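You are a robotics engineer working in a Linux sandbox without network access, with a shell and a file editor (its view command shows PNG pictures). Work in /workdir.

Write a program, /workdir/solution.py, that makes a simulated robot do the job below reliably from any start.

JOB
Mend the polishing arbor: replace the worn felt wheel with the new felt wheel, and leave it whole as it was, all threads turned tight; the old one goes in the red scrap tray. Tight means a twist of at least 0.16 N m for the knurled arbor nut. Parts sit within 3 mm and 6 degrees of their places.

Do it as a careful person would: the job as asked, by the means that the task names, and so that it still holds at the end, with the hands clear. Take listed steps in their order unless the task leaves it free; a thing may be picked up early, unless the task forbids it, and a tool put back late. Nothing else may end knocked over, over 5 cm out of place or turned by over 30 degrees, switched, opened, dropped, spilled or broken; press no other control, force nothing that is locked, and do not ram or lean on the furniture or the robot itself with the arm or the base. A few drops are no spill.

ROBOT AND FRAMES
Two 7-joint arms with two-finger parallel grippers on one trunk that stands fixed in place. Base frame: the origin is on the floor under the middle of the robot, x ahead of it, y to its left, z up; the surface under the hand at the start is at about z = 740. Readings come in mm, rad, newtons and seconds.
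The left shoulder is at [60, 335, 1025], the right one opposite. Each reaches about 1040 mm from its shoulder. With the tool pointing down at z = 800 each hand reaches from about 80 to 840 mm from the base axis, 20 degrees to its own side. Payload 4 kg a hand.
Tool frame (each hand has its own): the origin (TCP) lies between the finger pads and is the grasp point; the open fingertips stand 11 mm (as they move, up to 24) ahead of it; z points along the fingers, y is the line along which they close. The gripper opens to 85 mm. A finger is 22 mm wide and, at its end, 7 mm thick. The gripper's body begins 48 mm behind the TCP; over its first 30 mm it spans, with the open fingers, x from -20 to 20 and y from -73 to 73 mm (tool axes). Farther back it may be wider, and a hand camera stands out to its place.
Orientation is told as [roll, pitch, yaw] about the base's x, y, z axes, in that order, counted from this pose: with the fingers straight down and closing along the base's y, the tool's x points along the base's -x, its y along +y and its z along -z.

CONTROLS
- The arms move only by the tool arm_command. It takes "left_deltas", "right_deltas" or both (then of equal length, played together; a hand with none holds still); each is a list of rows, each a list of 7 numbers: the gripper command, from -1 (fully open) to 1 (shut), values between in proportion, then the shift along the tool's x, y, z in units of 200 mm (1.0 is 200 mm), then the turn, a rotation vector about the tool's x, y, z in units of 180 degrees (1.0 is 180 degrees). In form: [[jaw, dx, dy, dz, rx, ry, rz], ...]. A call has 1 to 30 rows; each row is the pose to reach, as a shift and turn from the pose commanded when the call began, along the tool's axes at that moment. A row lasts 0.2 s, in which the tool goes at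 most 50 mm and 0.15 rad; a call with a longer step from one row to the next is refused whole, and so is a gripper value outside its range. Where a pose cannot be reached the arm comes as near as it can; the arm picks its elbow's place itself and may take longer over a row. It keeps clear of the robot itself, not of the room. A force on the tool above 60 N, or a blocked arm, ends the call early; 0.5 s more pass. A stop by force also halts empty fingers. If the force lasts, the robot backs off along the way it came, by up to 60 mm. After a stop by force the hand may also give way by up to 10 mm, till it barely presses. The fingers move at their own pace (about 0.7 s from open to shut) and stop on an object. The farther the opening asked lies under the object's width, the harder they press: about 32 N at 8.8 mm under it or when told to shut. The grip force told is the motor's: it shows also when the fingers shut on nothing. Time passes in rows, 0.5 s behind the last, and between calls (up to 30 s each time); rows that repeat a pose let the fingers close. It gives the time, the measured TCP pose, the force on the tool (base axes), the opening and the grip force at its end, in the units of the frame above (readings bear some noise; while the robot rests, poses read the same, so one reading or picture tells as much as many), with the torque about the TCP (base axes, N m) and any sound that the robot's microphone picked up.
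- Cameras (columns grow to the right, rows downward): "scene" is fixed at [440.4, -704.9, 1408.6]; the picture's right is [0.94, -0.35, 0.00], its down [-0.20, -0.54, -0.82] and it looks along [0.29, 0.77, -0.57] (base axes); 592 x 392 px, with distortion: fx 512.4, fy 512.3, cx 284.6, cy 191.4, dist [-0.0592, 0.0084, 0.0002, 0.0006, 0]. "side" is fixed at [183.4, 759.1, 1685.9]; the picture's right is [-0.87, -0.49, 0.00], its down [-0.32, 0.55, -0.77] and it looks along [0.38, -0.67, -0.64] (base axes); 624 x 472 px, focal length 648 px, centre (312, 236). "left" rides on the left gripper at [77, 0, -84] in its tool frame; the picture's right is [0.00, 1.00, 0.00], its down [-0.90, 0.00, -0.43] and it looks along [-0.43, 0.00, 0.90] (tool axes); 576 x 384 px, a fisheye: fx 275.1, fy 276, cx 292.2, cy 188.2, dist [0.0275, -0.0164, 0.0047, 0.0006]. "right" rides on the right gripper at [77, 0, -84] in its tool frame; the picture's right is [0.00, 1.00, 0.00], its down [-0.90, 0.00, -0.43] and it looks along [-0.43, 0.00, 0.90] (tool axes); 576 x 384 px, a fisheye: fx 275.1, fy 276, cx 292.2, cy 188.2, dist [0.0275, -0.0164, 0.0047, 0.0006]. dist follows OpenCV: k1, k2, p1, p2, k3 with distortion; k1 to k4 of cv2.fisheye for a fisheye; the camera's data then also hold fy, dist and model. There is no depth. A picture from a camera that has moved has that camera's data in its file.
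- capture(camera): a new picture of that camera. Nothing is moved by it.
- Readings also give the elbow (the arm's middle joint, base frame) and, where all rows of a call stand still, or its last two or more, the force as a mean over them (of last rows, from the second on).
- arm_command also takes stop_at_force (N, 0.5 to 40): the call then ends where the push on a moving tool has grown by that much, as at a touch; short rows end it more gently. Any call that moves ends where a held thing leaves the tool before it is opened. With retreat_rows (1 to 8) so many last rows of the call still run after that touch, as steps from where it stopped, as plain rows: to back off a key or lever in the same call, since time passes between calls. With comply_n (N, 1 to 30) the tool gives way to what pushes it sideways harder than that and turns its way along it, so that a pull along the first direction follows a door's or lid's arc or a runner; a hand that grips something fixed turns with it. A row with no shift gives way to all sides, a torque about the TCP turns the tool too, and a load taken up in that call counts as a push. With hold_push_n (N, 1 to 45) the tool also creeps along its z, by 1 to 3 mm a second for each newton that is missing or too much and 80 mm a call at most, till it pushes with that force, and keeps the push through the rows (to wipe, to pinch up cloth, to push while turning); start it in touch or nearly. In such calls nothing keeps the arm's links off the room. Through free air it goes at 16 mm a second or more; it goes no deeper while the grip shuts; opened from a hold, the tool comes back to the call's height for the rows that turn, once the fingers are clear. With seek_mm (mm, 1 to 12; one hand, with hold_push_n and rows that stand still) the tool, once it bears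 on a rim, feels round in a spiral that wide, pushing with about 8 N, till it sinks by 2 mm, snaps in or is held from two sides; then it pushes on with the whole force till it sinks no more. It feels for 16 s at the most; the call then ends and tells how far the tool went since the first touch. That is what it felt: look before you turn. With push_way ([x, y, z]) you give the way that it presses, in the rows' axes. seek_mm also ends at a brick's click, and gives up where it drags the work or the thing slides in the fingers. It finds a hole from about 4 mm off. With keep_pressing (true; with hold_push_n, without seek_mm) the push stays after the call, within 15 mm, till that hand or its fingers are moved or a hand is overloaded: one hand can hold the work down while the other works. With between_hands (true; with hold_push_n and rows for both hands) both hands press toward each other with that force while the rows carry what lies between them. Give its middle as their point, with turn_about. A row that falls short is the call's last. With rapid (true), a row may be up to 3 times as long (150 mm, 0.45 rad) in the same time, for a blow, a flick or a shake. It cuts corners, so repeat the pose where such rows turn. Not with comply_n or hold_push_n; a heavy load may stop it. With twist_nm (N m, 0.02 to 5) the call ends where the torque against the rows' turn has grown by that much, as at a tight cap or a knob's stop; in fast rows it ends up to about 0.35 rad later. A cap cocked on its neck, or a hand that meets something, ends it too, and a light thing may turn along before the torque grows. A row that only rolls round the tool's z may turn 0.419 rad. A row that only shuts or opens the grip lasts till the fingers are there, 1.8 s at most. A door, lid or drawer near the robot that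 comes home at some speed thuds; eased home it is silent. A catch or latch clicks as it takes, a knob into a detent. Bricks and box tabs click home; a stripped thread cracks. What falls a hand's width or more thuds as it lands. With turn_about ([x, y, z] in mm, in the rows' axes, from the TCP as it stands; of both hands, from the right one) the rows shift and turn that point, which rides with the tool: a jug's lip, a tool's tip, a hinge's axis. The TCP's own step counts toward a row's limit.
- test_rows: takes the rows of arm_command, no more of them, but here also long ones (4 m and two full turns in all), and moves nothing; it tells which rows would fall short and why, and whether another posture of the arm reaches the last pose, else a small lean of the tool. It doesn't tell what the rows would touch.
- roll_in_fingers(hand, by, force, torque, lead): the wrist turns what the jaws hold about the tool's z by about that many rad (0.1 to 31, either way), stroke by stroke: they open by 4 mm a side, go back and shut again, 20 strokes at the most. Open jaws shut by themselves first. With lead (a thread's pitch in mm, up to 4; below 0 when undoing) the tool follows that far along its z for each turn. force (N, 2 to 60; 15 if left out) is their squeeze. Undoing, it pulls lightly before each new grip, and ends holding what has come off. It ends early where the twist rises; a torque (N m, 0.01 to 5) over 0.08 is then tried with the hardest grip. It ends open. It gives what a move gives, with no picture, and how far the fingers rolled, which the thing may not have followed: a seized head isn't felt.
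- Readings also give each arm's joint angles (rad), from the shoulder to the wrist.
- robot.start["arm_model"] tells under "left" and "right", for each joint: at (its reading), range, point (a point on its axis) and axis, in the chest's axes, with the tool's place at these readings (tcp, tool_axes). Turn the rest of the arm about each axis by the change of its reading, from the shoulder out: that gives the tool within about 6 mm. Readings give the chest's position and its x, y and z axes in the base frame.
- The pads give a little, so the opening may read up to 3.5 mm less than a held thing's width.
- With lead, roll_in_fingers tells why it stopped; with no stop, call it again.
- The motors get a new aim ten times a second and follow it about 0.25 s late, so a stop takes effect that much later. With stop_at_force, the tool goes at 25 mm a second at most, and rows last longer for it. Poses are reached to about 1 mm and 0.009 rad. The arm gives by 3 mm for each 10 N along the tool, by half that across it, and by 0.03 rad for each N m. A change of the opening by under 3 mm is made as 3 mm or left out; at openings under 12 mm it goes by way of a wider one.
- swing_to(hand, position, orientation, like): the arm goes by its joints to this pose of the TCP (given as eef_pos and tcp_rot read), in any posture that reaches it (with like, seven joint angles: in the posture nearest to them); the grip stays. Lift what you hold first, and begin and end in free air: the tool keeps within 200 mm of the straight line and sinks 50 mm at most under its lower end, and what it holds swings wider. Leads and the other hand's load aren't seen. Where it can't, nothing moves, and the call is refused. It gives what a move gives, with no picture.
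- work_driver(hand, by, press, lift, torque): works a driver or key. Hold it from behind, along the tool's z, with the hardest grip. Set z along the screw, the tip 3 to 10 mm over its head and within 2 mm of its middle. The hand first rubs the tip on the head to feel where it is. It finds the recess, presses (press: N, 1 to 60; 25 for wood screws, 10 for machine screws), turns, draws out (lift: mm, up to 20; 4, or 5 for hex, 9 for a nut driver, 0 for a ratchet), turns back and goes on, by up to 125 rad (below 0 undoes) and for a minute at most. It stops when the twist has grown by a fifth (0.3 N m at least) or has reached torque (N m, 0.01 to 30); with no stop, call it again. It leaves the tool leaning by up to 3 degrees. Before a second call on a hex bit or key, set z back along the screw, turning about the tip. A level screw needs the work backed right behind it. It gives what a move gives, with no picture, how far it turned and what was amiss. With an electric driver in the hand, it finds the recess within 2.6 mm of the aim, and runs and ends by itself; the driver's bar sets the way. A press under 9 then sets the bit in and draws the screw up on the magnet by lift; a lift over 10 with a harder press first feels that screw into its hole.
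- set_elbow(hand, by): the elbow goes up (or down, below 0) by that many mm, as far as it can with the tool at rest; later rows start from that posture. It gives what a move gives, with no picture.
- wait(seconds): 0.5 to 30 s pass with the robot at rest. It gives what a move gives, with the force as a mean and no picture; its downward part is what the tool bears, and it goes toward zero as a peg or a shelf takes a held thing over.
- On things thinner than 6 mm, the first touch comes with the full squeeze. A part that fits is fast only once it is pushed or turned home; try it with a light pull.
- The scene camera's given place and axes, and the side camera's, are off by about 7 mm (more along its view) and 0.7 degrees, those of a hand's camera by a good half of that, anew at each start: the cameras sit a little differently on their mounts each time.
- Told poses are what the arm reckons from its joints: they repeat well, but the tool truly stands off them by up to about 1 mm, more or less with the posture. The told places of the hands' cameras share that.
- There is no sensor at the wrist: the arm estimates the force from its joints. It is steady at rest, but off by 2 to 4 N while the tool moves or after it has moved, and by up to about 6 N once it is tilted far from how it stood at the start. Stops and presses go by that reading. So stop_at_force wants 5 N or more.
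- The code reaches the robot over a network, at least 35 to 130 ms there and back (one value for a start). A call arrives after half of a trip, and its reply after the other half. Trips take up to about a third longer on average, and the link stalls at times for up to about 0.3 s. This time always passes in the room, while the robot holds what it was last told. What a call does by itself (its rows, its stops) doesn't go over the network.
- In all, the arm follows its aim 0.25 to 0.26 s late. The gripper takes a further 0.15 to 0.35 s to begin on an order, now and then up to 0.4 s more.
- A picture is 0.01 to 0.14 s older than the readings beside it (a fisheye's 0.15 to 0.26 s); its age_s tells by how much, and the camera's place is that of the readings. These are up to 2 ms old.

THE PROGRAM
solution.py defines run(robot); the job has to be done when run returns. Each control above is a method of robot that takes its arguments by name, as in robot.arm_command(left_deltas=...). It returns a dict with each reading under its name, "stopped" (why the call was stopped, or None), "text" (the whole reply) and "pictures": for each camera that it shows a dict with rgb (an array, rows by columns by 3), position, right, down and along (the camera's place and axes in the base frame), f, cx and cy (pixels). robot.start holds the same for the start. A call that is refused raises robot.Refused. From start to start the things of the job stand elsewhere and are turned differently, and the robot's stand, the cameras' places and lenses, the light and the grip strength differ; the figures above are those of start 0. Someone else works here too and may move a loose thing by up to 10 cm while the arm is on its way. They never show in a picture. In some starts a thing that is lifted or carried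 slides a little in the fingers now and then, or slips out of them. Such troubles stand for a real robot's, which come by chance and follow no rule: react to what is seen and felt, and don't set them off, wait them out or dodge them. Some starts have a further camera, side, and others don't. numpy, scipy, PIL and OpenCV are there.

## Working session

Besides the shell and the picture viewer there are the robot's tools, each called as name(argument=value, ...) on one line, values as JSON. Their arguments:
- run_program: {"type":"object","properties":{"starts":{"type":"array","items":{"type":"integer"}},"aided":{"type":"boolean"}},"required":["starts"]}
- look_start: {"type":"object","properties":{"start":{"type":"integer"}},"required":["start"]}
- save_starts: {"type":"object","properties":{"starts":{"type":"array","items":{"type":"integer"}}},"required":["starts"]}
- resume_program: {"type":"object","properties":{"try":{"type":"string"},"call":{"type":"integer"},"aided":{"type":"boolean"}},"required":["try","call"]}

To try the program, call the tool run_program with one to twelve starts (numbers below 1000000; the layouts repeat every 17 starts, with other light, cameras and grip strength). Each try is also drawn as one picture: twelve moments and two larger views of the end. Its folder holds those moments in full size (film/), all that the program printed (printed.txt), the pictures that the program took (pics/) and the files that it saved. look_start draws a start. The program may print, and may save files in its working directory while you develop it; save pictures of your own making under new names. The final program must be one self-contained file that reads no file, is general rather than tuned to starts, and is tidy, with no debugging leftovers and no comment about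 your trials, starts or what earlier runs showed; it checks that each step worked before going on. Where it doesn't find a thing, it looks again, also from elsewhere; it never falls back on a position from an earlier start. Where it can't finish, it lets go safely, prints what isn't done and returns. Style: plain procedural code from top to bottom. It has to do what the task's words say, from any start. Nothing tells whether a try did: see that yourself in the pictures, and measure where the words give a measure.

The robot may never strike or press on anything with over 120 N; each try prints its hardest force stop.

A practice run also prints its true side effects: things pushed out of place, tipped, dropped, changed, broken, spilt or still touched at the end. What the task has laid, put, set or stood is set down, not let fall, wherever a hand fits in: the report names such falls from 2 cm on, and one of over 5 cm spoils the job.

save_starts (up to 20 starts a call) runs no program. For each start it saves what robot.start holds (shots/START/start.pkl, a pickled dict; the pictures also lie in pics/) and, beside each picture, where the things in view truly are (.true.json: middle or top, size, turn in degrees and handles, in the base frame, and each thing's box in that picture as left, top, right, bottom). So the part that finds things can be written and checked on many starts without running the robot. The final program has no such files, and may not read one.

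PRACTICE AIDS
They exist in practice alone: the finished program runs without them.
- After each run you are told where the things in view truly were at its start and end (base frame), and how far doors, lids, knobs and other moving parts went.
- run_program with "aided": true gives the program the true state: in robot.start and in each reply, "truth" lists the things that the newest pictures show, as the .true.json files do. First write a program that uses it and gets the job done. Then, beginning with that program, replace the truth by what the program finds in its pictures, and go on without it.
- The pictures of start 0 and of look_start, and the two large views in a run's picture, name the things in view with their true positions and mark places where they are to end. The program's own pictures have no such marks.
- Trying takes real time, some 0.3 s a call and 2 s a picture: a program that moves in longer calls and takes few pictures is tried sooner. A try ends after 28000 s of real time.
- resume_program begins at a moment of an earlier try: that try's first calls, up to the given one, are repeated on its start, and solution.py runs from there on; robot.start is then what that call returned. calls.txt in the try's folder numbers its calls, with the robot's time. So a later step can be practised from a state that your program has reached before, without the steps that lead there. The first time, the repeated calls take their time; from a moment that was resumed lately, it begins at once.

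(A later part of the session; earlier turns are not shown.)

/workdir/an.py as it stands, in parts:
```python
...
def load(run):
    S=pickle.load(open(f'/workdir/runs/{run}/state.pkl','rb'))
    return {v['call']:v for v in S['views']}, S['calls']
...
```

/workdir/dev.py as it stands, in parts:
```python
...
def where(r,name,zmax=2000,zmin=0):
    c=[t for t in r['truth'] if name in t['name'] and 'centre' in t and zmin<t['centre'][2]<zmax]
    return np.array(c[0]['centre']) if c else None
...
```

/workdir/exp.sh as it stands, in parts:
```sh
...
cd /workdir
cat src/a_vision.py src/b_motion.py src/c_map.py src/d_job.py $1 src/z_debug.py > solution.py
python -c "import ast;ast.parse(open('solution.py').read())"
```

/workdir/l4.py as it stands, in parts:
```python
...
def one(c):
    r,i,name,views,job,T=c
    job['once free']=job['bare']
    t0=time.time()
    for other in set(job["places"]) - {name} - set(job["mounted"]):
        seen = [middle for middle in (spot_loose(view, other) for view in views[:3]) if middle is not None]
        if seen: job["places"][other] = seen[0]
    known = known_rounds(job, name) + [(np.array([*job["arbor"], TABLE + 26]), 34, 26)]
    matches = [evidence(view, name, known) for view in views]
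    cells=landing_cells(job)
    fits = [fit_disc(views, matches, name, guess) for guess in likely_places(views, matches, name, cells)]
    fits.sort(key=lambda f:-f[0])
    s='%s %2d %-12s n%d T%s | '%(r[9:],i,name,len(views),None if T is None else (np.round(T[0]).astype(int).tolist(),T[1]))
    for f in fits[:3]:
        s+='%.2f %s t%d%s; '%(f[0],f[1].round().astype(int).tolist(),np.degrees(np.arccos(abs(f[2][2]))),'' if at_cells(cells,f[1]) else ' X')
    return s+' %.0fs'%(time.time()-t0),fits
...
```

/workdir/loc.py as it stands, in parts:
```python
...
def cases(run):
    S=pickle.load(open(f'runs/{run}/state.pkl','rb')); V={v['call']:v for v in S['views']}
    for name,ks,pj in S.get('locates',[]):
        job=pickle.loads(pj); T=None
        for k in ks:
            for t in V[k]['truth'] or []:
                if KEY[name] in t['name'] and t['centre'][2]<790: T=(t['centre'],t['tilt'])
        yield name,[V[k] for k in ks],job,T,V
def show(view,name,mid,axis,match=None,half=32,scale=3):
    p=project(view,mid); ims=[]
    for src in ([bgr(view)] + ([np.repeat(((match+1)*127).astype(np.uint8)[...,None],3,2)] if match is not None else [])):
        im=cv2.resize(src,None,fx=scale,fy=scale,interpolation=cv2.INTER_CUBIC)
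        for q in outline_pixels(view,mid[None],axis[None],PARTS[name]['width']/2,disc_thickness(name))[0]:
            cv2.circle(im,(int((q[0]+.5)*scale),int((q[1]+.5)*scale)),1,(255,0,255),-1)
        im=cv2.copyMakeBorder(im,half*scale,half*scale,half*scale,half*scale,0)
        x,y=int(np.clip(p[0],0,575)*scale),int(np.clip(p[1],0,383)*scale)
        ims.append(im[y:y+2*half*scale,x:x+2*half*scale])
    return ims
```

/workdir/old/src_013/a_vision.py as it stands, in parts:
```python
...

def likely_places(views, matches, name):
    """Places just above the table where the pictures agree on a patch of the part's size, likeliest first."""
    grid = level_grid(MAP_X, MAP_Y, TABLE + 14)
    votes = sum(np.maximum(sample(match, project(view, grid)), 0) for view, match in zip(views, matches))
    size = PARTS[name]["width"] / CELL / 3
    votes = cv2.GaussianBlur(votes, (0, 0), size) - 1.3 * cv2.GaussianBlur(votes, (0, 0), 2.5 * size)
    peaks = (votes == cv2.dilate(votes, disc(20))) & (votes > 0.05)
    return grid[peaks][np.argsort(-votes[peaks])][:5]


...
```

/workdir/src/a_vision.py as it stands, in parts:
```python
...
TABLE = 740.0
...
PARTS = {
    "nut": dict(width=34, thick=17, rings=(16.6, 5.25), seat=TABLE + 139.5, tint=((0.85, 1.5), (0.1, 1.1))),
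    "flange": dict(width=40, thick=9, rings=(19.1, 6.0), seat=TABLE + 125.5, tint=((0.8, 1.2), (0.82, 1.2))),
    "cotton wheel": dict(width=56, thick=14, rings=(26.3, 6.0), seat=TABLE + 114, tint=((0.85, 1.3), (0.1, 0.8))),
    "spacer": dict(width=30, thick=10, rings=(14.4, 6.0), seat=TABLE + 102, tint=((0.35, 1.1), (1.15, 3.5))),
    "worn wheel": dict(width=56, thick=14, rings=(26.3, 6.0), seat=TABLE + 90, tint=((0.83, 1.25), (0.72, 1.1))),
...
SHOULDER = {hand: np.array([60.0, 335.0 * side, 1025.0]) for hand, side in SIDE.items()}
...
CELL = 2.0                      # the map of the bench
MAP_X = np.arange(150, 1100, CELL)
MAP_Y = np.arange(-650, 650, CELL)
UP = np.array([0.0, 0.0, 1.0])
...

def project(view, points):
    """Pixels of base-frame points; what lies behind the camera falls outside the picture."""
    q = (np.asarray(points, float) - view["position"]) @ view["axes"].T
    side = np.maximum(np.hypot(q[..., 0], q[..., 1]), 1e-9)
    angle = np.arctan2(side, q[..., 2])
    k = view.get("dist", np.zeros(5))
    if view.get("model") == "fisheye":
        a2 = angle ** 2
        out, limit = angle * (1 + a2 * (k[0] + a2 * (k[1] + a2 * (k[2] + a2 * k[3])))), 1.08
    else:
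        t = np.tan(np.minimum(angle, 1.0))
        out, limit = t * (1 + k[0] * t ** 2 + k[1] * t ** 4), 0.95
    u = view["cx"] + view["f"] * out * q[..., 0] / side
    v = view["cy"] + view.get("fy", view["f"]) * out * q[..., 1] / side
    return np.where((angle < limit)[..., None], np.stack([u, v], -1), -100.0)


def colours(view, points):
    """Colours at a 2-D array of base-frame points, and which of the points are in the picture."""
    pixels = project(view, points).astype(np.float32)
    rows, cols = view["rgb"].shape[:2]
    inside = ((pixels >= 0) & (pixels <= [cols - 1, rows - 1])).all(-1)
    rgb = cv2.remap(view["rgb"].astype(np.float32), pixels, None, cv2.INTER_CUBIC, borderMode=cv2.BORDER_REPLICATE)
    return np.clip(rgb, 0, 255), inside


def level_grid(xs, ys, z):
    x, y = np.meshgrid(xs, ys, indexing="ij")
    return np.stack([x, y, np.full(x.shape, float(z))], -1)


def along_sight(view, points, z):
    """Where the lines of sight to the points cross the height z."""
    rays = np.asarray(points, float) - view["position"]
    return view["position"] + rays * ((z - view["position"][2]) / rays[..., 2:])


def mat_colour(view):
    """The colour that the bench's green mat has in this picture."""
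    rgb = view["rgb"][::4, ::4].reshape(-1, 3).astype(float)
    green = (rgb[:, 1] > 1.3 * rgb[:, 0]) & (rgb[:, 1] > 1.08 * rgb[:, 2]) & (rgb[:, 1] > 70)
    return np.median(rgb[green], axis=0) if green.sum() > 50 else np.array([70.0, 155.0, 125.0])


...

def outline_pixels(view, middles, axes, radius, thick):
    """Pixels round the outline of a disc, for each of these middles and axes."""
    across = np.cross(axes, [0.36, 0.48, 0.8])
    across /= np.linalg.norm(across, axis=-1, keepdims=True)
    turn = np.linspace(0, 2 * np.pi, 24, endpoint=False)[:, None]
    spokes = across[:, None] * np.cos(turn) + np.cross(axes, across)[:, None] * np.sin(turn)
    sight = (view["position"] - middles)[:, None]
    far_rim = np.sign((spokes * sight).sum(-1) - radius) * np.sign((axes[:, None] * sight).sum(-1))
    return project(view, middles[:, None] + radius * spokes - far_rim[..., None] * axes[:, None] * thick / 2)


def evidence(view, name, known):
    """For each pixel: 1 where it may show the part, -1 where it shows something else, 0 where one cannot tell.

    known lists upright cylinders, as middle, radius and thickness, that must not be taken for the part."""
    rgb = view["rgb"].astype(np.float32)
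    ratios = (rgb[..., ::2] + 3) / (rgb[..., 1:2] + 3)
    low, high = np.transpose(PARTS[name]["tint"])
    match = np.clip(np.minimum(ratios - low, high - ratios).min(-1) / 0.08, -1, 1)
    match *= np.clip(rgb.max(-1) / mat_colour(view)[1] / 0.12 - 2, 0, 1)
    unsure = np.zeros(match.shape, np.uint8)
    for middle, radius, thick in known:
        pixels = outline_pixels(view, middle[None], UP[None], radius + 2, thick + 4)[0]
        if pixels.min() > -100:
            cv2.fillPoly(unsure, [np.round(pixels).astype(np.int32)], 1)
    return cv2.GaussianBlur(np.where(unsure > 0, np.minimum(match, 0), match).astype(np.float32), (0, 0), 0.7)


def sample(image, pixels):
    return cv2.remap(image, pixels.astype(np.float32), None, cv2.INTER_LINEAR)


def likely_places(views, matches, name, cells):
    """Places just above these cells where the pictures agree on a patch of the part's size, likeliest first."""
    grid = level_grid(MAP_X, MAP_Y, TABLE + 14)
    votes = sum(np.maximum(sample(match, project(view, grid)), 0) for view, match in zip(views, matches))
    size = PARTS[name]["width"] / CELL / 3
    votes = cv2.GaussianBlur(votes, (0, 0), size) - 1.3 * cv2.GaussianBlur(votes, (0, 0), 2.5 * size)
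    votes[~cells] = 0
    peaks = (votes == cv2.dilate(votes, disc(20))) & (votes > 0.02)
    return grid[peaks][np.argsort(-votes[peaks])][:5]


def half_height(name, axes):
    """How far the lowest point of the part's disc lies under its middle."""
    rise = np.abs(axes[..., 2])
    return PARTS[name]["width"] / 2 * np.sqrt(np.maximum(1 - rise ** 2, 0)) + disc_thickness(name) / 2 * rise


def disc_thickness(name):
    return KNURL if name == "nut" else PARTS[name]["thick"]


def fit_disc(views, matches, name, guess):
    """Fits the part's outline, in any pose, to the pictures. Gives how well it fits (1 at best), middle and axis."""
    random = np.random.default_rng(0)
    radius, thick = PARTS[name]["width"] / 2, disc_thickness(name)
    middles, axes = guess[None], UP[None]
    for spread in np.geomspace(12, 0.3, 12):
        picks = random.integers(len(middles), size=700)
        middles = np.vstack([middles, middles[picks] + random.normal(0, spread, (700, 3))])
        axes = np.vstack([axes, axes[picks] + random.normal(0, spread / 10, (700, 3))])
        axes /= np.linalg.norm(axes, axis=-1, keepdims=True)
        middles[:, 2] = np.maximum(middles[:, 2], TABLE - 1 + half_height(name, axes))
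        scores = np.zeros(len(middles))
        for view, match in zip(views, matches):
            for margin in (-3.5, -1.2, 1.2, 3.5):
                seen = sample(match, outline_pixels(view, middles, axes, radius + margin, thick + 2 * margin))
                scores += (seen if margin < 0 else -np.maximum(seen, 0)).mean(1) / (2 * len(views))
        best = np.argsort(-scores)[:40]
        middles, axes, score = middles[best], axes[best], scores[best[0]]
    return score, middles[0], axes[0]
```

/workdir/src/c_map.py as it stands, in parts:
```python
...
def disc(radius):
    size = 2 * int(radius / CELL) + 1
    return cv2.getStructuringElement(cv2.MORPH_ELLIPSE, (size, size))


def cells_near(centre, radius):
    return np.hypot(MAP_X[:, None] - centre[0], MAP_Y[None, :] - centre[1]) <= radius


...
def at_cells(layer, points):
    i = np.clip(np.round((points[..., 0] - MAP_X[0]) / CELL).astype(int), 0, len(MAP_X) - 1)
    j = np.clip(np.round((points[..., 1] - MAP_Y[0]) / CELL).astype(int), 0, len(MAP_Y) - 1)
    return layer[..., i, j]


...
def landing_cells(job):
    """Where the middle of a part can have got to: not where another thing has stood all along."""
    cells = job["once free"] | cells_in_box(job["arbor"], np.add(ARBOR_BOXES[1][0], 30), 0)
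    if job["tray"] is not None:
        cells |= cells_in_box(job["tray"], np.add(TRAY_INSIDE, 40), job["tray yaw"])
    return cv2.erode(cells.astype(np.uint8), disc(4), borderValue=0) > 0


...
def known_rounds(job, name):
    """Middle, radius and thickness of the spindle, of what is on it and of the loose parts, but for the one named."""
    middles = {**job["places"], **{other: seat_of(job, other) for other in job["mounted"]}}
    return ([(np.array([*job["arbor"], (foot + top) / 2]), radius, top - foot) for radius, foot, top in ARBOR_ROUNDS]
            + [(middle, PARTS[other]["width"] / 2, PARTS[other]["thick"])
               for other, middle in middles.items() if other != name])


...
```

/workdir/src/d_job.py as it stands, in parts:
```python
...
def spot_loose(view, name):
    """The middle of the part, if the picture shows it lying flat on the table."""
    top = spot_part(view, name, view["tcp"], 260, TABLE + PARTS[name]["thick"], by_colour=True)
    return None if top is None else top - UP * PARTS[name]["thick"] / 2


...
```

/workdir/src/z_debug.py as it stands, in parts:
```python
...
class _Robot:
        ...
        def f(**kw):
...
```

```bash
cd /workdir && python - <<'EOF'
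p='src/a_vision.py'; s=open(p).read()
old=s[s.index('def project(view'):s.index('def colours(')]
new='''def lens(view, angle):
    """How far from the picture's middle, in focal lengths, a ray at this angle to the camera's axis lands."""
    k = view.get("dist", np.zeros(5))
    if view.get("model") == "fisheye":
        return angle * np.polyval([*k[3::-1], 1], angle ** 2)
    t = np.tan(np.minimum(angle, 1.0))
    return t * np.polyval([*k[1::-1], 1], t ** 2)


def project(view, points):
    """Pixels of base-frame points; what lies behind the camera falls outside the picture."""
    q = (np.asarray(points, float) - view["position"]) @ view["axes"].T
    side = np.maximum(np.hypot(q[..., 0], q[..., 1]), 1e-9)
    angle = np.arctan2(side, q[..., 2])
    pixels = (lens(view, angle) / side)[..., None] * q[..., :2] * [view["f"], view.get("fy", view["f"])]
    limit = 1.08 if view.get("model") == "fisheye" else 0.95
    return np.where((angle < limit)[..., None], pixels + [view["cx"], view["cy"]], -100.0)


def sight_points(view):
    """For each pixel, a base-frame point on its line of sight."""
    v, u = np.indices(view["rgb"].shape[:2])
    x, y = (u - view["cx"]) / view["f"], (v - view["cy"]) / view.get("fy", view["f"])
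    out, angles = np.maximum(np.hypot(x, y), 1e-9), np.linspace(0, 1.3, 100)
    angle = np.interp(out, lens(view, angles), angles)
    return view["position"] + np.stack([x, y, out / np.tan(angle)], -1) @ view["axes"]


'''
s=s.replace(old,new)
old=s[s.index('def evidence('):s.index('def sample(')]
new='''def evidence(view, name, known, cells):
    """For each pixel: 1 where it may show the part, -1 where it shows something else, 0 where one cannot tell.

    The part lies over the cells given, and is none of the known upright cylinders (middle, radius, thickness)."""
    rgb = view["rgb"].astype(np.float32)
    ratios = (rgb[..., ::2] + 3) / (rgb[..., 1:2] + 3)
    low, high = np.transpose(PARTS[name]["tint"])
    match = np.clip(np.minimum(ratios - low, high - ratios).min(-1) / 0.08, -1, 1)
    match *= np.clip((rgb.max(-1) / mat_colour(view)[1] - 0.17) / 0.08, 0, 1)
    sights = sight_points(view)
    unsure = ~(at_cells(cells, along_sight(view, sights, TABLE)) & at_cells(cells, along_sight(view, sights, TABLE + 15)))
    for middle, radius, thick in known:
        for z in np.linspace(-1, 1, int(thick / 6) + 2) * (thick / 2 + 2) + middle[2]:
            unsure |= np.linalg.norm((along_sight(view, sights, z) - middle)[..., :2], axis=-1) < radius + 2
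    return cv2.GaussianBlur(np.where(unsure, np.minimum(match, 0), match).astype(np.float32), (0, 0), 0.7)


'''
s=s.replace(old,new)
s=s.replace('''def likely_places(views, matches, name, cells):
    """Places just above these cells where''','''def likely_places(views, matches, name):
    """Places just above the table where''').replace("    votes[~cells] = 0\n","")
open(p,'w').write(s)
s=open('l4.py').read()
s=s.replace('''    matches = [evidence(view, name, known) for view in views]
    cells=landing_cells(job)
''','''    cells=landing_cells(job)
    matches = [evidence(view, name, known, cells) for view in views]
''').replace('name, cells)]\n    fits.sort','name)]\n    fits.sort')
open('l4.py','w').write(s)
EOF
OMP_NUM_THREADS=1 OPENBLAS_NUM_THREADS=1 python l4.py | cut -c1-150
```

```text
0  0 spacer       n5 T([739, 31, 755], 90) | 0.39 [739, 30, 757] t89; 0.37 [583, 152, 763] t52 X;  5s
0  1 spacer       n5 T([739, 31, 755], 90) | 0.39 [739, 30, 756] t89; 0.36 [584, 154, 763] t52 X; 0.36 [584, 154, 763] t52 X;  5s
1  0 worn wheel   n5 T([595, -181, 753], 166) | 0.64 [596, -181, 757] t23; 0.27 [761, 183, 786] t78 X; 0.26 [967, 211, 766] t48;  6s
1  1 new wheel    n9 TNone | 0.52 [642, -184, 768] t86; 0.40 [640, 150, 756] t23; 0.22 [818, 211, 784] t79;  10s
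1  2 new wheel    n5 TNone | 0.17 [1006, -284, 758] t9; 0.08 [643, -186, 768] t79; 0.00 [1055, 235, 817] t34;  7s
1  3 new wheel    n9 TNone | 0.61 [639, -185, 769] t87; 0.35 [639, 149, 757] t24; 0.22 [851, 230, 768] t58;  10s
1  4 new wheel    n5 TNone | 0.69 [640, -186, 768] t88; 0.39 [944, 246, 757] t7; 0.34 [772, 188, 782] t66 X;  7s
2  0 worn wheel   n9 T([623, -183, 768], 90) | 0.21 [766, 10, 798] t86 X; 0.18 [877, -383, 818] t87 X; 0.13 [626, -180, 768] t79;  10s
2  1 worn wheel   n5 T([623, -183, 768], 90) | 0.28 [1009, -384, 763] t43; 0.27 [1004, 5, 762] t14; 0.26 [623, -183, 767] t89;  6s
2  2 worn wheel   n5 T([599, -183, 757], 180) | 0.70 [599, -183, 757] t18; 0.41 [1008, -389, 767] t8; 0.17 [1020, -543, 763] t31;  7s
2  3 spacer       n9 T([462, 110, 755], 90) | 0.55 [464, 111, 756] t83; -0.00 [727, 278, 759] t37 X;  7s
2  4 spacer       n5 T([462, 110, 755], 90) | 0.54 [463, 111, 756] t89; -0.08 [740, 283, 755] t63 X;  5s
2  5 cotton wheel n5 T([593, -22, 753], 13) | 0.93 [593, -22, 753] t15; -0.00 [1016, -322, 787] t53 X; -0.19 [963, -469, 771] t47;  6s
3  0 worn wheel   n5 T([638, -53, 753], 167) | 0.64 [641, -55, 751] t10; 0.30 [913, 193, 785] t83 X; 0.00 [1041, 273, 807] t27;  6s
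3  1 cotton wheel n9 T([605, -130, 768], 90) | 0.66 [606, -130, 768] t88; -0.32 [946, 214, 765] t50;  7s
3  2 cotton wheel n5 T([605, -130, 768], 90) | 0.82 [606, -130, 768] t88; -0.00 [1107, 196, 793] t70 X; -0.20 [1006, 144, 788] t25 X;  5s
3  3 flange       n5 T([705, -169, 753], 27) | 0.66 [706, -171, 755] t40; 0.53 [900, 198, 774] t75 X; 0.28 [1051, 237, 752] t27;  5s
3  4 flange       n5 T([705, -169, 753], 27) | 0.66 [706, -171, 756] t41; 0.33 [974, 199, 774] t73 X; 0.33 [901, 197, 772] t42 X;  5s
3  5 flange       n5 T([717, -225, 760], 90) | 0.39 [971, 199, 774] t72 X; 0.31 [905, 207, 766] t46; 0.00 [722, -224, 759] t73;  5s
3  6 nut          n5 T([638, -100, 748], 180) | 0.85 [639, -101, 749] t16; 0.40 [898, 191, 779] t81 X; 0.00 [787, -174, 789] t78;  5s
4  0 worn wheel   n5 T([598, -15, 759], 26) | 0.45 [603, -15, 765] t48; 0.00 [1044, -5, 830] t57; 0.00 [1039, 226, 835] t75;  6s
6  0 new wheel    n5 TNone | 0.89 [613, -88, 757] t10; 0.07 [942, -5, 788] t27 X; 0.02 [833, -111, 767] t64;  6s
6  1 spacer       n9 TNone | 0.15 [557, 245, 763] t49 X;  7s
6  2 spacer       n5 TNone | 0.06 [565, 218, 754] t55 X; 0.06 [565, 218, 754] t55 X;  4s
6  3 spacer       n5 TNone | 0.25 [572, 211, 755] t66 X;  4s
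7  0 new wheel    n5 TNone | 0.83 [718, -175, 755] t16; 0.34 [964, 21, 777] t74; -0.00 [1018, -430, 767] t27 X;  6s
7  1 spacer       n9 TNone | 0.02 [757, 322, 763] t45 X;  6s
8  0 worn wheel   n5 T([582, -44, 754], 165) | 0.25 [583, -43, 754] t16; 0.11 [915, -474, 775] t69 X; 0.02 [1031, 183, 777] t87;  6s
8  1 spacer       n9 T([473, -158, 755], 90) | 0.56 [472, -158, 756] t86; -0.03 [572, 265, 754] t51 X; -0.03 [572, 265, 754] t50 X;  8s
8  2 spacer       n5 T([473, -158, 755], 90) | 0.68 [472, -159, 756] t89; -0.00 [580, 246, 760] t21 X; -0.00 [581, 250, 758] t17 X;  5s
8  3 nut          n5 T([-3792, -2181, 17], 90) | 0.42 [891, -432, 799] t76 X; 0.39 [911, -465, 777] t47 X; 0.29 [879, -445, 767] t71;  5s
8  4 nut          n9 T([-3792, -2181, 17], 90) | 0.41 [898, -452, 781] t59 X; 0.40 [902, -459, 778] t60 X; 0.17 [944, -520, 764] t60;  9s
8  5 nut          n5 T([-3792, -2181, 17], 90) | 0.64 [910, -467, 780] t75 X; 0.53 [940, -514, 765] t76; 0.24 [883, 118, 789] t15;  5s
12  0 worn wheel   n9 T([-181, -110, 53], 0) | 0.24 [858, -282, 801] t89 X; 0.19 [848, 122, 803] t88 X; 0.18 [1002, 115, 777] t85;  10s
12  1 worn wheel   n5 T([-181, -110, 53], 0) | 0.50 [1022, -291, 758] t8; 0.17 [844, -146, 800] t29 X; 0.08 [814, 20, 751] t10 X;  6s
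12  2 worn wheel   n9 T([-181, -110, 53], 0) | 0.22 [1023, 127, 757] t16; 0.19 [842, 126, 794] t86 X; 0.11 [858, -281, 793] t85 X;  10s
13  0 spacer       n9 T([835, 115, 755], 90) | -0.03 [835, 116, 758] t87; -0.31 [1053, 252, 755] t43 X;  7s
13  1 spacer       n5 T([835, 115, 755], 90) | 0.34 [834, 111, 754] t54; 0.01 [722, 377, 754] t50 X;  5s
15  0 worn wheel   n5 T([618, -59, 756], 20) | 0.36 [616, -60, 761] t36; 0.06 [875, 156, 808] t85; -0.00 [1011, -349, 805] t89;  6s
15  1 worn wheel   n5 T([509, -7, 747], 180) | 0.26 [507, -7, 746] t0; 0.07 [905, 236, 783] t70; 0.07 [849, 80, 765] t35;  6s
15  2 worn wheel   n5 T([453, 6, 747], 180) | 0.35 [451, 5, 746] t0; 0.00 [888, 560, 819] t19; -0.17 [767, 354, 784] t87 X;  6s
15  3 flange       n5 TNone | 0.69 [644, -119, 751] t24; 0.31 [975, 283, 766] t62; 0.05 [909, 122, 823] t25 X;  6s
15  4 flange       n5 TNone | 0.72 [649, -118, 752] t27; 0.40 [975, 275, 768] t50 X; 0.27 [940, 237, 791] t47 X;  6s
15  5 flange       n5 TNone | 0.71 [649, -115, 753] t28; 0.41 [972, 271, 771] t49 X; 0.23 [930, 229, 791] t54 X;  6s
15  6 flange       n5 TNone | 0.66 [651, -107, 752] t8; 0.40 [979, 274, 770] t53 X; 0.26 [940, 233, 792] t55 X;  6s
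15  7 nut          n5 TNone | 0.53 [1014, 303, 759] t7; 0.34 [560, -45, 754] t40; 0.12 [1023, -151, 766] t40 X;  5s
15  8 nut          n5 TNone | 0.84 [550, -29, 750] t17; 0.23 [678, 207, 756] t57; 0.13 [1013, -154, 767] t25 X;  5s
15 14 nut          n5 TNone | 0.84 [550, -43, 749] t15; 0.24 [678, 213, 756] t55; 0.13 [1027, -173, 761] t21;  5s
```

```bash
cd /workdir && cat > l5.py <<'EOF'
from loc import *
C=pickle.load(open('v/cases.pkl','rb')); F=pickle.load(open('v/fits.pkl','rb'))
rows=[]
for a in sys.argv[1:]:
    r,i,k=(list(map(int,a.split(',')))+[0])[:3]
    _,_,name,views,job,T=[c for c in C if c[0]=='013_start%d'%r and c[1]==i][0]
    job['once free']=job['bare']
    for other in set(job["places"]) - {name} - set(job["mounted"]):
        seen = [middle for middle in (spot_loose(view, other) for view in views[:3]) if middle is not None]
        if seen: job["places"][other] = seen[0]
    known = known_rounds(job, name) + [(np.array([*job["arbor"], TABLE + 26]), 34, 26)]
    cells=landing_cells(job); f=F[('013_start%d'%r,i)][k]
    rows.append(np.hstack([np.hstack(show(v,name,f[1],f[2],evidence(v,name,known,cells),half=40,scale=2)) for v in views[:5]]))
cv2.imwrite('v/m.png',np.vstack(rows))
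EOF
python l5.py 15,1 8,0 2,1,2 4,0 3,5,2 15,7,1 3,3
```

```text
(no output)
```

View /workdir/v/m.png

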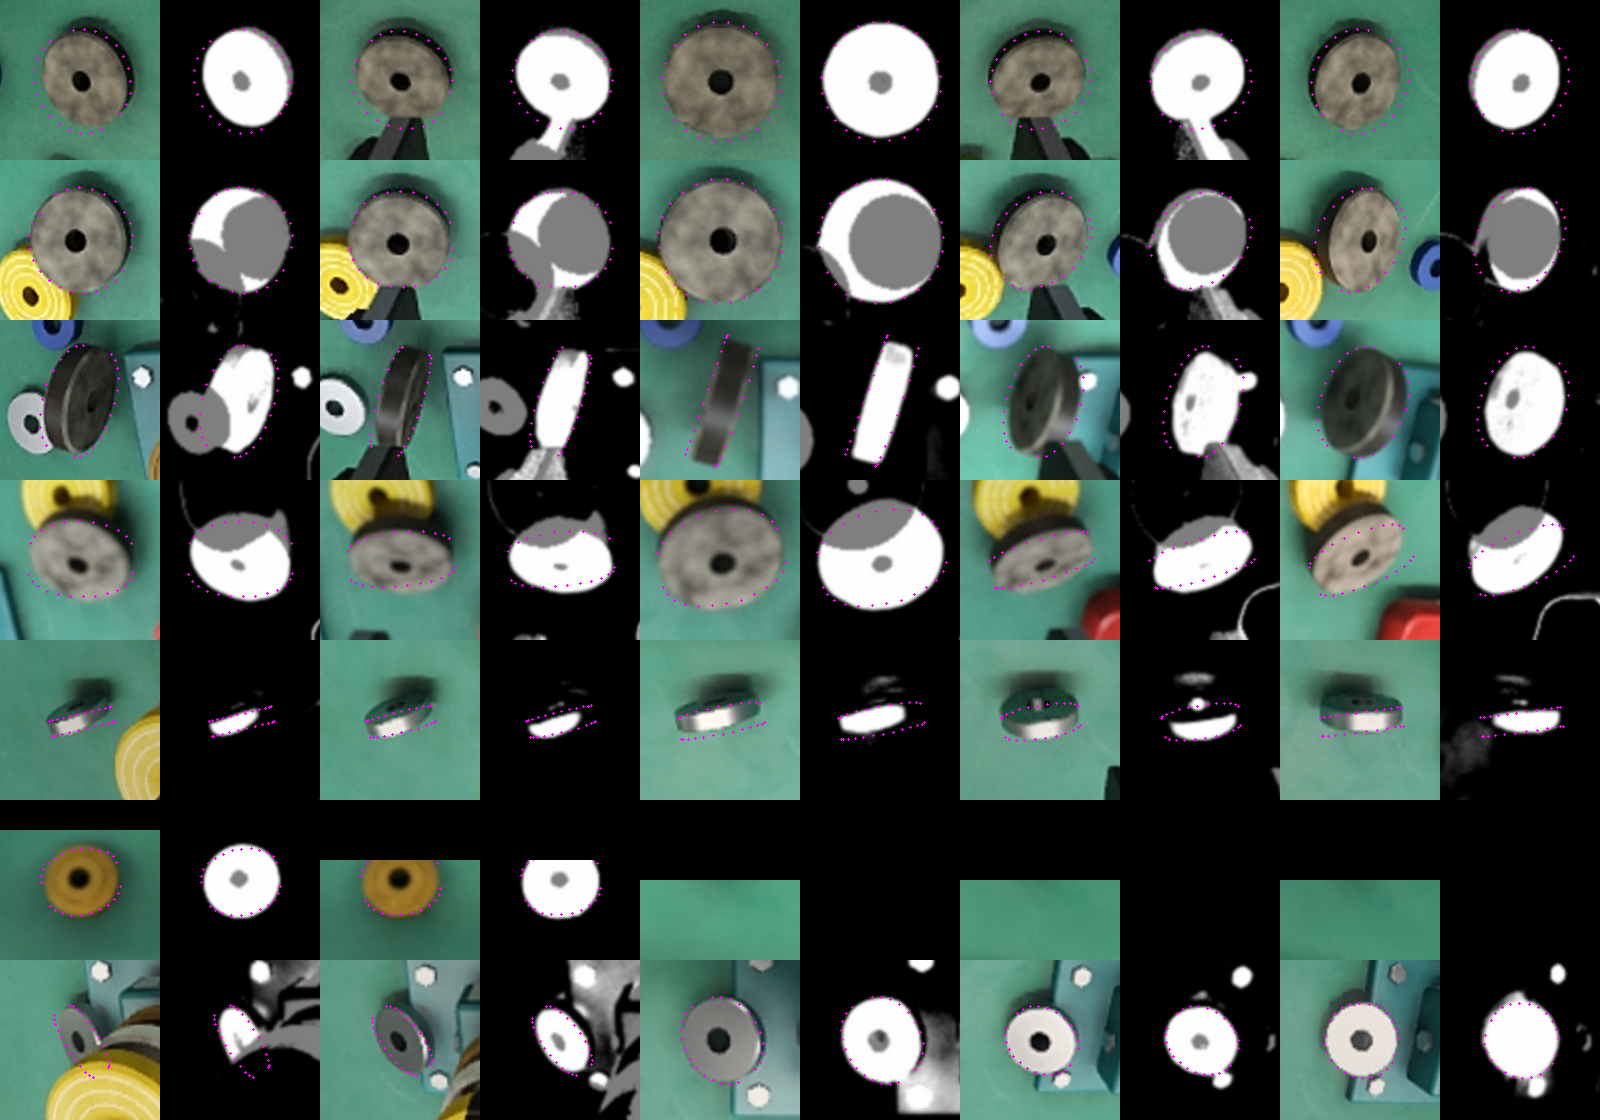

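```bash
cd /workdir && python - <<'EOF'
p='src/a_vision.py'; s=open(p).read()
old=s[s.index('def outline_pixels('):s.index('def half_height(')]
new='''def rim_pixels(view, middles, axes, radius, thick, outline):
    """Pixels round the outline of a disc, or round the face that it shows, for each of these middles and axes."""
    across = np.cross(axes, [0.36, 0.48, 0.8])
    across /= np.linalg.norm(across, axis=-1, keepdims=True)
    turn = np.linspace(0, 2 * np.pi, 24, endpoint=False)[:, None]
    spokes = across[:, None] * np.cos(turn) + np.cross(axes, across)[:, None] * np.sin(turn)
    sight = (view["position"] - middles)[:, None]
    face = np.sign((axes[:, None] * sight).sum(-1))
    if outline:
        face = face * np.sign(radius - (spokes * sight).sum(-1))
    return project(view, middles[:, None] + radius * spokes + face[..., None] * axes[:, None] * thick / 2)


def evidence(view, name, known, cells):
    """For each pixel: 1 where it may show the part, -1 where it shows something else, 0 where one cannot tell.

    The part lies over the cells given, and is none of the known upright cylinders (middle, radius, thickness)."""
    rgb = view["rgb"].astype(np.float32)
    ratios = (rgb[..., ::2] + 3) / (rgb[..., 1:2] + 3)
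    low, high = np.transpose(PARTS[name]["tint"])
    match = np.clip(np.minimum(ratios - low, high - ratios).min(-1) / 0.08, -1, 1)
    light = rgb.max(-1) / mat_colour(view)[1]
    match *= np.clip(np.where(match > 0, light / 0.08 - 2, light / 0.2 - 2.7), 0, 1)
    sights = sight_points(view)
    unsure = ~np.all([at_cells(cells, along_sight(view, sights, z)) for z in (TABLE, TABLE + 15)], axis=0)
    for middle, radius, thick in known:
        for z in np.linspace(-1, 1, int(thick / 6) + 2) * (thick / 2 + 2) + middle[2]:
            unsure |= np.linalg.norm((along_sight(view, sights, z) - middle)[..., :2], axis=-1) < radius + 2
    return cv2.GaussianBlur(np.where(unsure, np.minimum(match, 0), match).astype(np.float32), (0, 0), 0.7)


def edge_strength(view):
    """For each pixel: from 0 where the colour is even to 1 on a sharp edge."""
    rgb = cv2.GaussianBlur(np.sqrt(view["rgb"].astype(np.float32)), (0, 0), 1.0)
    slope = np.sqrt(np.square(np.gradient(rgb, axis=(0, 1))).sum((0, -1)))
    return slope / (slope + 0.6)


def sample(image, pixels):
    return cv2.remap(image, pixels.astype(np.float32), None, cv2.INTER_LINEAR)


def likely_places(views, matches, name, cells):
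    """Places just above these cells where the pictures agree on a patch of the part's size, likeliest first."""
    grid = level_grid(MAP_X, MAP_Y, TABLE + 14)
    votes = sum(np.maximum(sample(match, project(view, grid)), 0) for view, match in zip(views, matches))
    size = PARTS[name]["width"] / CELL / 3
    votes = cells * (cv2.GaussianBlur(votes, (0, 0), size) - 1.3 * cv2.GaussianBlur(votes, (0, 0), 2.5 * size))
    peaks = (votes == cv2.dilate(votes, disc(20))) & (votes > 0.02)
    return grid[peaks][np.argsort(-votes[peaks])][:5]


'''
s=s.replace(old,new)
old=s[s.index('def fit_disc('):]
new='''def fit_disc(views, matches, name, guess):
    """Fits the part, in any pose, to the colours and edges in the pictures. Gives how well, its middle and axis."""
    random = np.random.default_rng(0)
    radius, bore, thick = PARTS[name]["width"] / 2, PARTS[name]["rings"][1], disc_thickness(name)
    edges = [edge_strength(view) for view in views]
    middles, axes = guess[None], UP[None]
    for spread in np.geomspace(12, 0.3, 14):
        picks = random.integers(len(middles), size=600)
        middles = np.vstack([middles, middles[picks] + random.normal(0, spread, (600, 3))])
        axes = np.vstack([axes, axes[picks] + random.normal(0, spread / 10, (600, 3))])
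        axes /= np.linalg.norm(axes, axis=-1, keepdims=True)
        middles[:, 2] = np.maximum(middles[:, 2], TABLE - 3 + half_height(name, axes))
        filled, drawn = np.zeros((2, len(middles)))
        for view, match, edge in zip(views, matches, edges):
            for margin in (-3.5, -1.2, 2.0):
                seen = sample(match, rim_pixels(view, middles, axes, radius + margin, thick + 2 * margin, True))
                filled += (seen / 2 if margin < 0 else -np.maximum(seen, 0)).mean(1) / len(views)
            for ring, outline in ((radius, True), (radius - 0.5, False), (bore, False)):
                drawn += sample(edge, rim_pixels(view, middles, axes, ring, thick, outline)).mean(1) / (3 * len(views))
        best = np.argsort(-filled - EDGE_WEIGHT * drawn)[:40]
        middles, axes, score = middles[best], axes[best], (filled[best[0]], drawn[best[0]])
    return score, middles[0], axes[0]
EDGE_WEIGHT = 2.0
'''
s=s.replace(old,new)
open(p,'w').write(s)
p='src/c_map.py'; s=open(p).read()
old='''    return cv2.erode(cells.astype(np.uint8), disc(4), borderValue=0) > 0
'''
new='''    cells &= cells_near(SHOULDER["left"], 850) | cells_near(SHOULDER["right"], 850)
    return cv2.erode(cells.astype(np.uint8), disc(4), borderValue=0) > 0
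'''
s=s.replace(old,new); open(p,'w').write(s)
s=open('l4.py').read()
s=s.replace('name)]\n    fits.sort(key=lambda f:-f[0])','name, cells)]\n    fits.sort(key=lambda f:-f[0][0]-EDGE_WEIGHT*f[0][1])').replace("'%.2f %s t%d%s; '%(f[0],","'%.2f/%.2f %s t%d%s; '%(*f[0],")
open('l4.py','w').write(s)
s=open('loc.py').read()
s=s.replace("outline_pixels(view,mid[None],axis[None],PARTS[name]['width']/2,disc_thickness(name))[0]","np.vstack([rim_pixels(view,mid[None],axis[None],r,disc_thickness(name),o)[0] for r,o in ((PARTS[name]['width']/2,True),(PARTS[name]['width']/2,False),(6,False))])")
open('loc.py','w').write(s)
EOF
OMP_NUM_THREADS=1 OPENBLAS_NUM_THREADS=1 python l4.py | cut -c1-130
```

```text
0  0 spacer       n5 T([739, 31, 755], 90) | 0.51/0.61 [739, 30, 755] t89; 0.36/0.68 [582, 151, 761] t52 X;  5s
0  1 spacer       n5 T([739, 31, 755], 90) | 0.51/0.63 [739, 31, 755] t89; 0.37/0.67 [584, 155, 761] t52 X; 0.36/0.68 [584, 155, 7
1  0 worn wheel   n5 T([595, -181, 753], 166) | 0.60/0.67 [596, -180, 751] t14; -0.07/0.59 [833, -149, 761] t42; 0.06/0.44 [888, 2
1  1 new wheel    n9 TNone | 0.49/0.67 [640, 150, 754] t21; 0.53/0.61 [642, -184, 768] t87; 0.02/0.54 [841, -171, 769] t59;  12s
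1  2 new wheel    n5 TNone | -0.07/0.66 [794, -1, 767] t49 X; -0.03/0.59 [840, -119, 762] t47 X; 0.09/0.50 [643, -187, 766] t84;  
1  3 new wheel    n9 TNone | 0.61/0.62 [639, -186, 768] t88; 0.42/0.62 [640, 150, 754] t21; -0.05/0.64 [825, -128, 763] t49;  12s
1  4 new wheel    n5 TNone | 0.70/0.58 [640, -186, 768] t88; -0.07/0.64 [844, -137, 762] t44 X; 0.11/0.39 [863, 230, 756] t28;  7s
2  0 worn wheel   n9 T([623, -183, 768], 90) | 0.30/0.55 [623, -180, 766] t82; -0.03/0.62 [844, -337, 798] t33 X; 0.03/0.43 [794, 
2  1 worn wheel   n5 T([623, -183, 768], 90) | 0.46/0.57 [623, -182, 767] t88; 0.20/0.49 [815, -383, 769] t64 X; 0.03/0.43 [814, 2
2  2 worn wheel   n5 T([599, -183, 757], 180) | 0.65/0.67 [599, -183, 754] t5; 0.11/0.67 [776, -301, 766] t58; 0.24/0.56 [825, -39
2  3 spacer       n9 T([462, 110, 755], 90) | 0.62/0.61 [464, 111, 755] t84; -0.04/0.72 [765, 291, 751] t47 X;  8s
2  4 spacer       n5 T([462, 110, 755], 90) | 0.65/0.65 [463, 111, 755] t89; -0.01/0.59 [746, 298, 752] t55 X;  5s
2  5 cotton wheel n5 T([593, -22, 753], 13) | 0.93/0.77 [594, -22, 753] t14; -0.01/0.57 [851, -363, 771] t73 X;  5s
3  0 worn wheel   n5 T([638, -53, 753], 167) | 0.62/0.69 [640, -53, 750] t11; -0.03/0.65 [669, 146, 766] t68; -0.12/0.53 [677, -10
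3  1 cotton wheel n9 T([605, -130, 768], 90) | 0.68/0.70 [606, -130, 767] t88;  7s
3  2 cotton wheel n5 T([605, -130, 768], 90) | 0.82/0.69 [606, -130, 768] t89;  4s
3  3 flange       n5 T([705, -169, 753], 27) | 0.58/0.71 [705, -170, 753] t30; -0.06/0.59 [689, -116, 764] t45; -0.23/0.55 [723, -
3  4 flange       n5 T([705, -169, 753], 27) | 0.57/0.70 [705, -170, 753] t31; 0.00/0.66 [867, -173, 755] t45; -0.00/0.63 [857, 13
3  5 flange       n5 T([717, -225, 760], 90) | 0.26/0.63 [720, -224, 757] t81; -0.00/0.65 [866, -184, 756] t50; 0.00/0.63 [867, -1
3  6 nut          n5 T([638, -100, 748], 180) | 0.86/0.80 [638, -101, 748] t1; -0.00/0.61 [864, 147, 753] t43; -0.01/0.56 [821, -2
4  0 worn wheel   n5 T([598, -15, 759], 26) | 0.45/0.60 [600, -15, 760] t29; -0.05/0.56 [859, -314, 772] t51; -0.74/0.68 [748, 152
6  0 new wheel    n5 TNone | 0.88/0.77 [613, -88, 756] t1; -0.09/0.56 [889, -357, 786] t70; -0.02/0.50 [827, -45, 776] t81 X;  7s
6  1 spacer       n9 TNone | -0.00/0.62 [588, 248, 757] t48 X;  7s
6  2 spacer       n5 TNone | 0.01/0.68 [590, 239, 760] t56 X; -0.01/0.68 [588, 242, 762] t56 X;  5s
6  3 spacer       n5 TNone | 0.31/0.66 [587, 217, 761] t49 X;  4s
7  0 new wheel    n5 TNone | 0.81/0.75 [717, -175, 754] t16; -0.04/0.67 [892, -328, 763] t46 X; -0.00/0.52 [912, -223, 773] t68 X;
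7  1 spacer       n9 TNone | -0.04/0.76 [793, 320, 756] t36 X;  7s
8  0 worn wheel   n5 T([582, -44, 754], 165) | 0.32/0.71 [583, -44, 752] t13; 0.21/0.69 [673, 97, 763] t50; -0.02/0.55 [907, -460,
8  1 spacer       n9 T([473, -158, 755], 90) | 0.64/0.67 [472, -158, 755] t88; -0.03/0.70 [601, 251, 754] t43 X; -0.03/0.70 [600, 
8  2 spacer       n5 T([473, -158, 755], 90) | 0.74/0.67 [471, -158, 756] t89; -0.02/0.65 [598, 252, 757] t44 X; 0.03/0.57 [554, 2
8  3 nut          n5 T([-3792, -2181, 17], 90) | 0.20/0.66 [893, -356, 751] t32; 0.14/0.66 [884, -391, 751] t33; -0.04/0.68 [718, 
8  4 nut          n9 T([-3792, -2181, 17], 90) | 0.17/0.67 [675, 84, 759] t57; -0.01/0.70 [720, 111, 758] t58; -0.01/0.70 [721, 11
8  5 nut          n5 T([-3792, -2181, 17], 90) | 0.33/0.67 [677, 81, 756] t38; 0.26/0.66 [678, 116, 756] t43; 0.18/0.66 [770, 299,
12  0 worn wheel   n9 T([-181, -110, 53], 0) | -0.01/0.60 [955, 375, 790] t76 X; -0.04/0.55 [814, -246, 785] t82 X; 0.01/0.48 [849
12  1 worn wheel   n5 T([-181, -110, 53], 0) | 0.20/0.64 [779, 24, 762] t46; 0.00/0.72 [806, -73, 762] t45 X; 0.08/0.56 [778, -118
12  2 worn wheel   n9 T([-181, -110, 53], 0) | -0.14/0.65 [620, 145, 766] t68; -0.02/0.56 [863, -225, 787] t31 X; -0.07/0.52 [931,
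13  0 spacer       n9 T([835, 115, 755], 90) | 0.11/0.56 [834, 115, 757] t89;  7s
13  1 spacer       n5 T([835, 115, 755], 90) | 0.37/0.56 [831, 118, 758] t46; -0.00/0.70 [753, 394, 755] t61 X;  5s
15  0 worn wheel   n5 T([618, -59, 756], 20) | 0.31/0.65 [617, -59, 751] t14; 0.01/0.62 [668, 184, 765] t61; -0.40/0.61 [771, 304,
15  1 worn wheel   n5 T([509, -7, 747], 180) | 0.40/0.59 [506, -7, 744] t0; -0.01/0.50 [858, 71, 759] t33; -0.07/0.49 [881, -288, 
15  2 worn wheel   n5 T([453, 6, 747], 180) | 0.48/0.63 [450, 5, 744] t0; 0.27/0.66 [663, 191, 762] t46; -0.14/0.61 [659, -40, 769
15  3 flange       n5 TNone | 0.69/0.65 [644, -118, 749] t17; 0.31/0.54 [677, 188, 757] t59; -0.02/0.58 [896, 110, 756] t57 X;  6s
15  4 flange       n5 TNone | 0.69/0.63 [649, -118, 752] t16; -0.07/0.60 [703, -49, 777] t50; -0.01/0.50 [903, 190, 759] t50 X;  6
15  5 flange       n5 TNone | 0.66/0.63 [649, -115, 751] t30; -0.03/0.57 [688, -51, 777] t42; -0.03/0.52 [904, 173, 789] t86 X;  6
15  6 flange       n5 TNone | 0.68/0.63 [651, -108, 752] t33; -0.00/0.57 [669, -56, 761] t77; -0.00/0.53 [905, 179, 786] t86 X;  6
15  7 nut          n5 TNone | -0.00/0.63 [706, -41, 791] t55; -0.00/0.62 [706, -60, 802] t63; -0.00/0.62 [705, -60, 802] t63;  6s
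15  8 nut          n5 TNone | 0.87/0.73 [550, -29, 749] t13; 0.26/0.54 [679, 211, 756] t55; -0.02/0.54 [678, -37, 754] t56;  6s
15 14 nut          n5 TNone | 0.88/0.73 [550, -43, 748] t11; 0.29/0.57 [679, 218, 754] t53; -0.00/0.55 [701, -45, 775] t88;  6s
```

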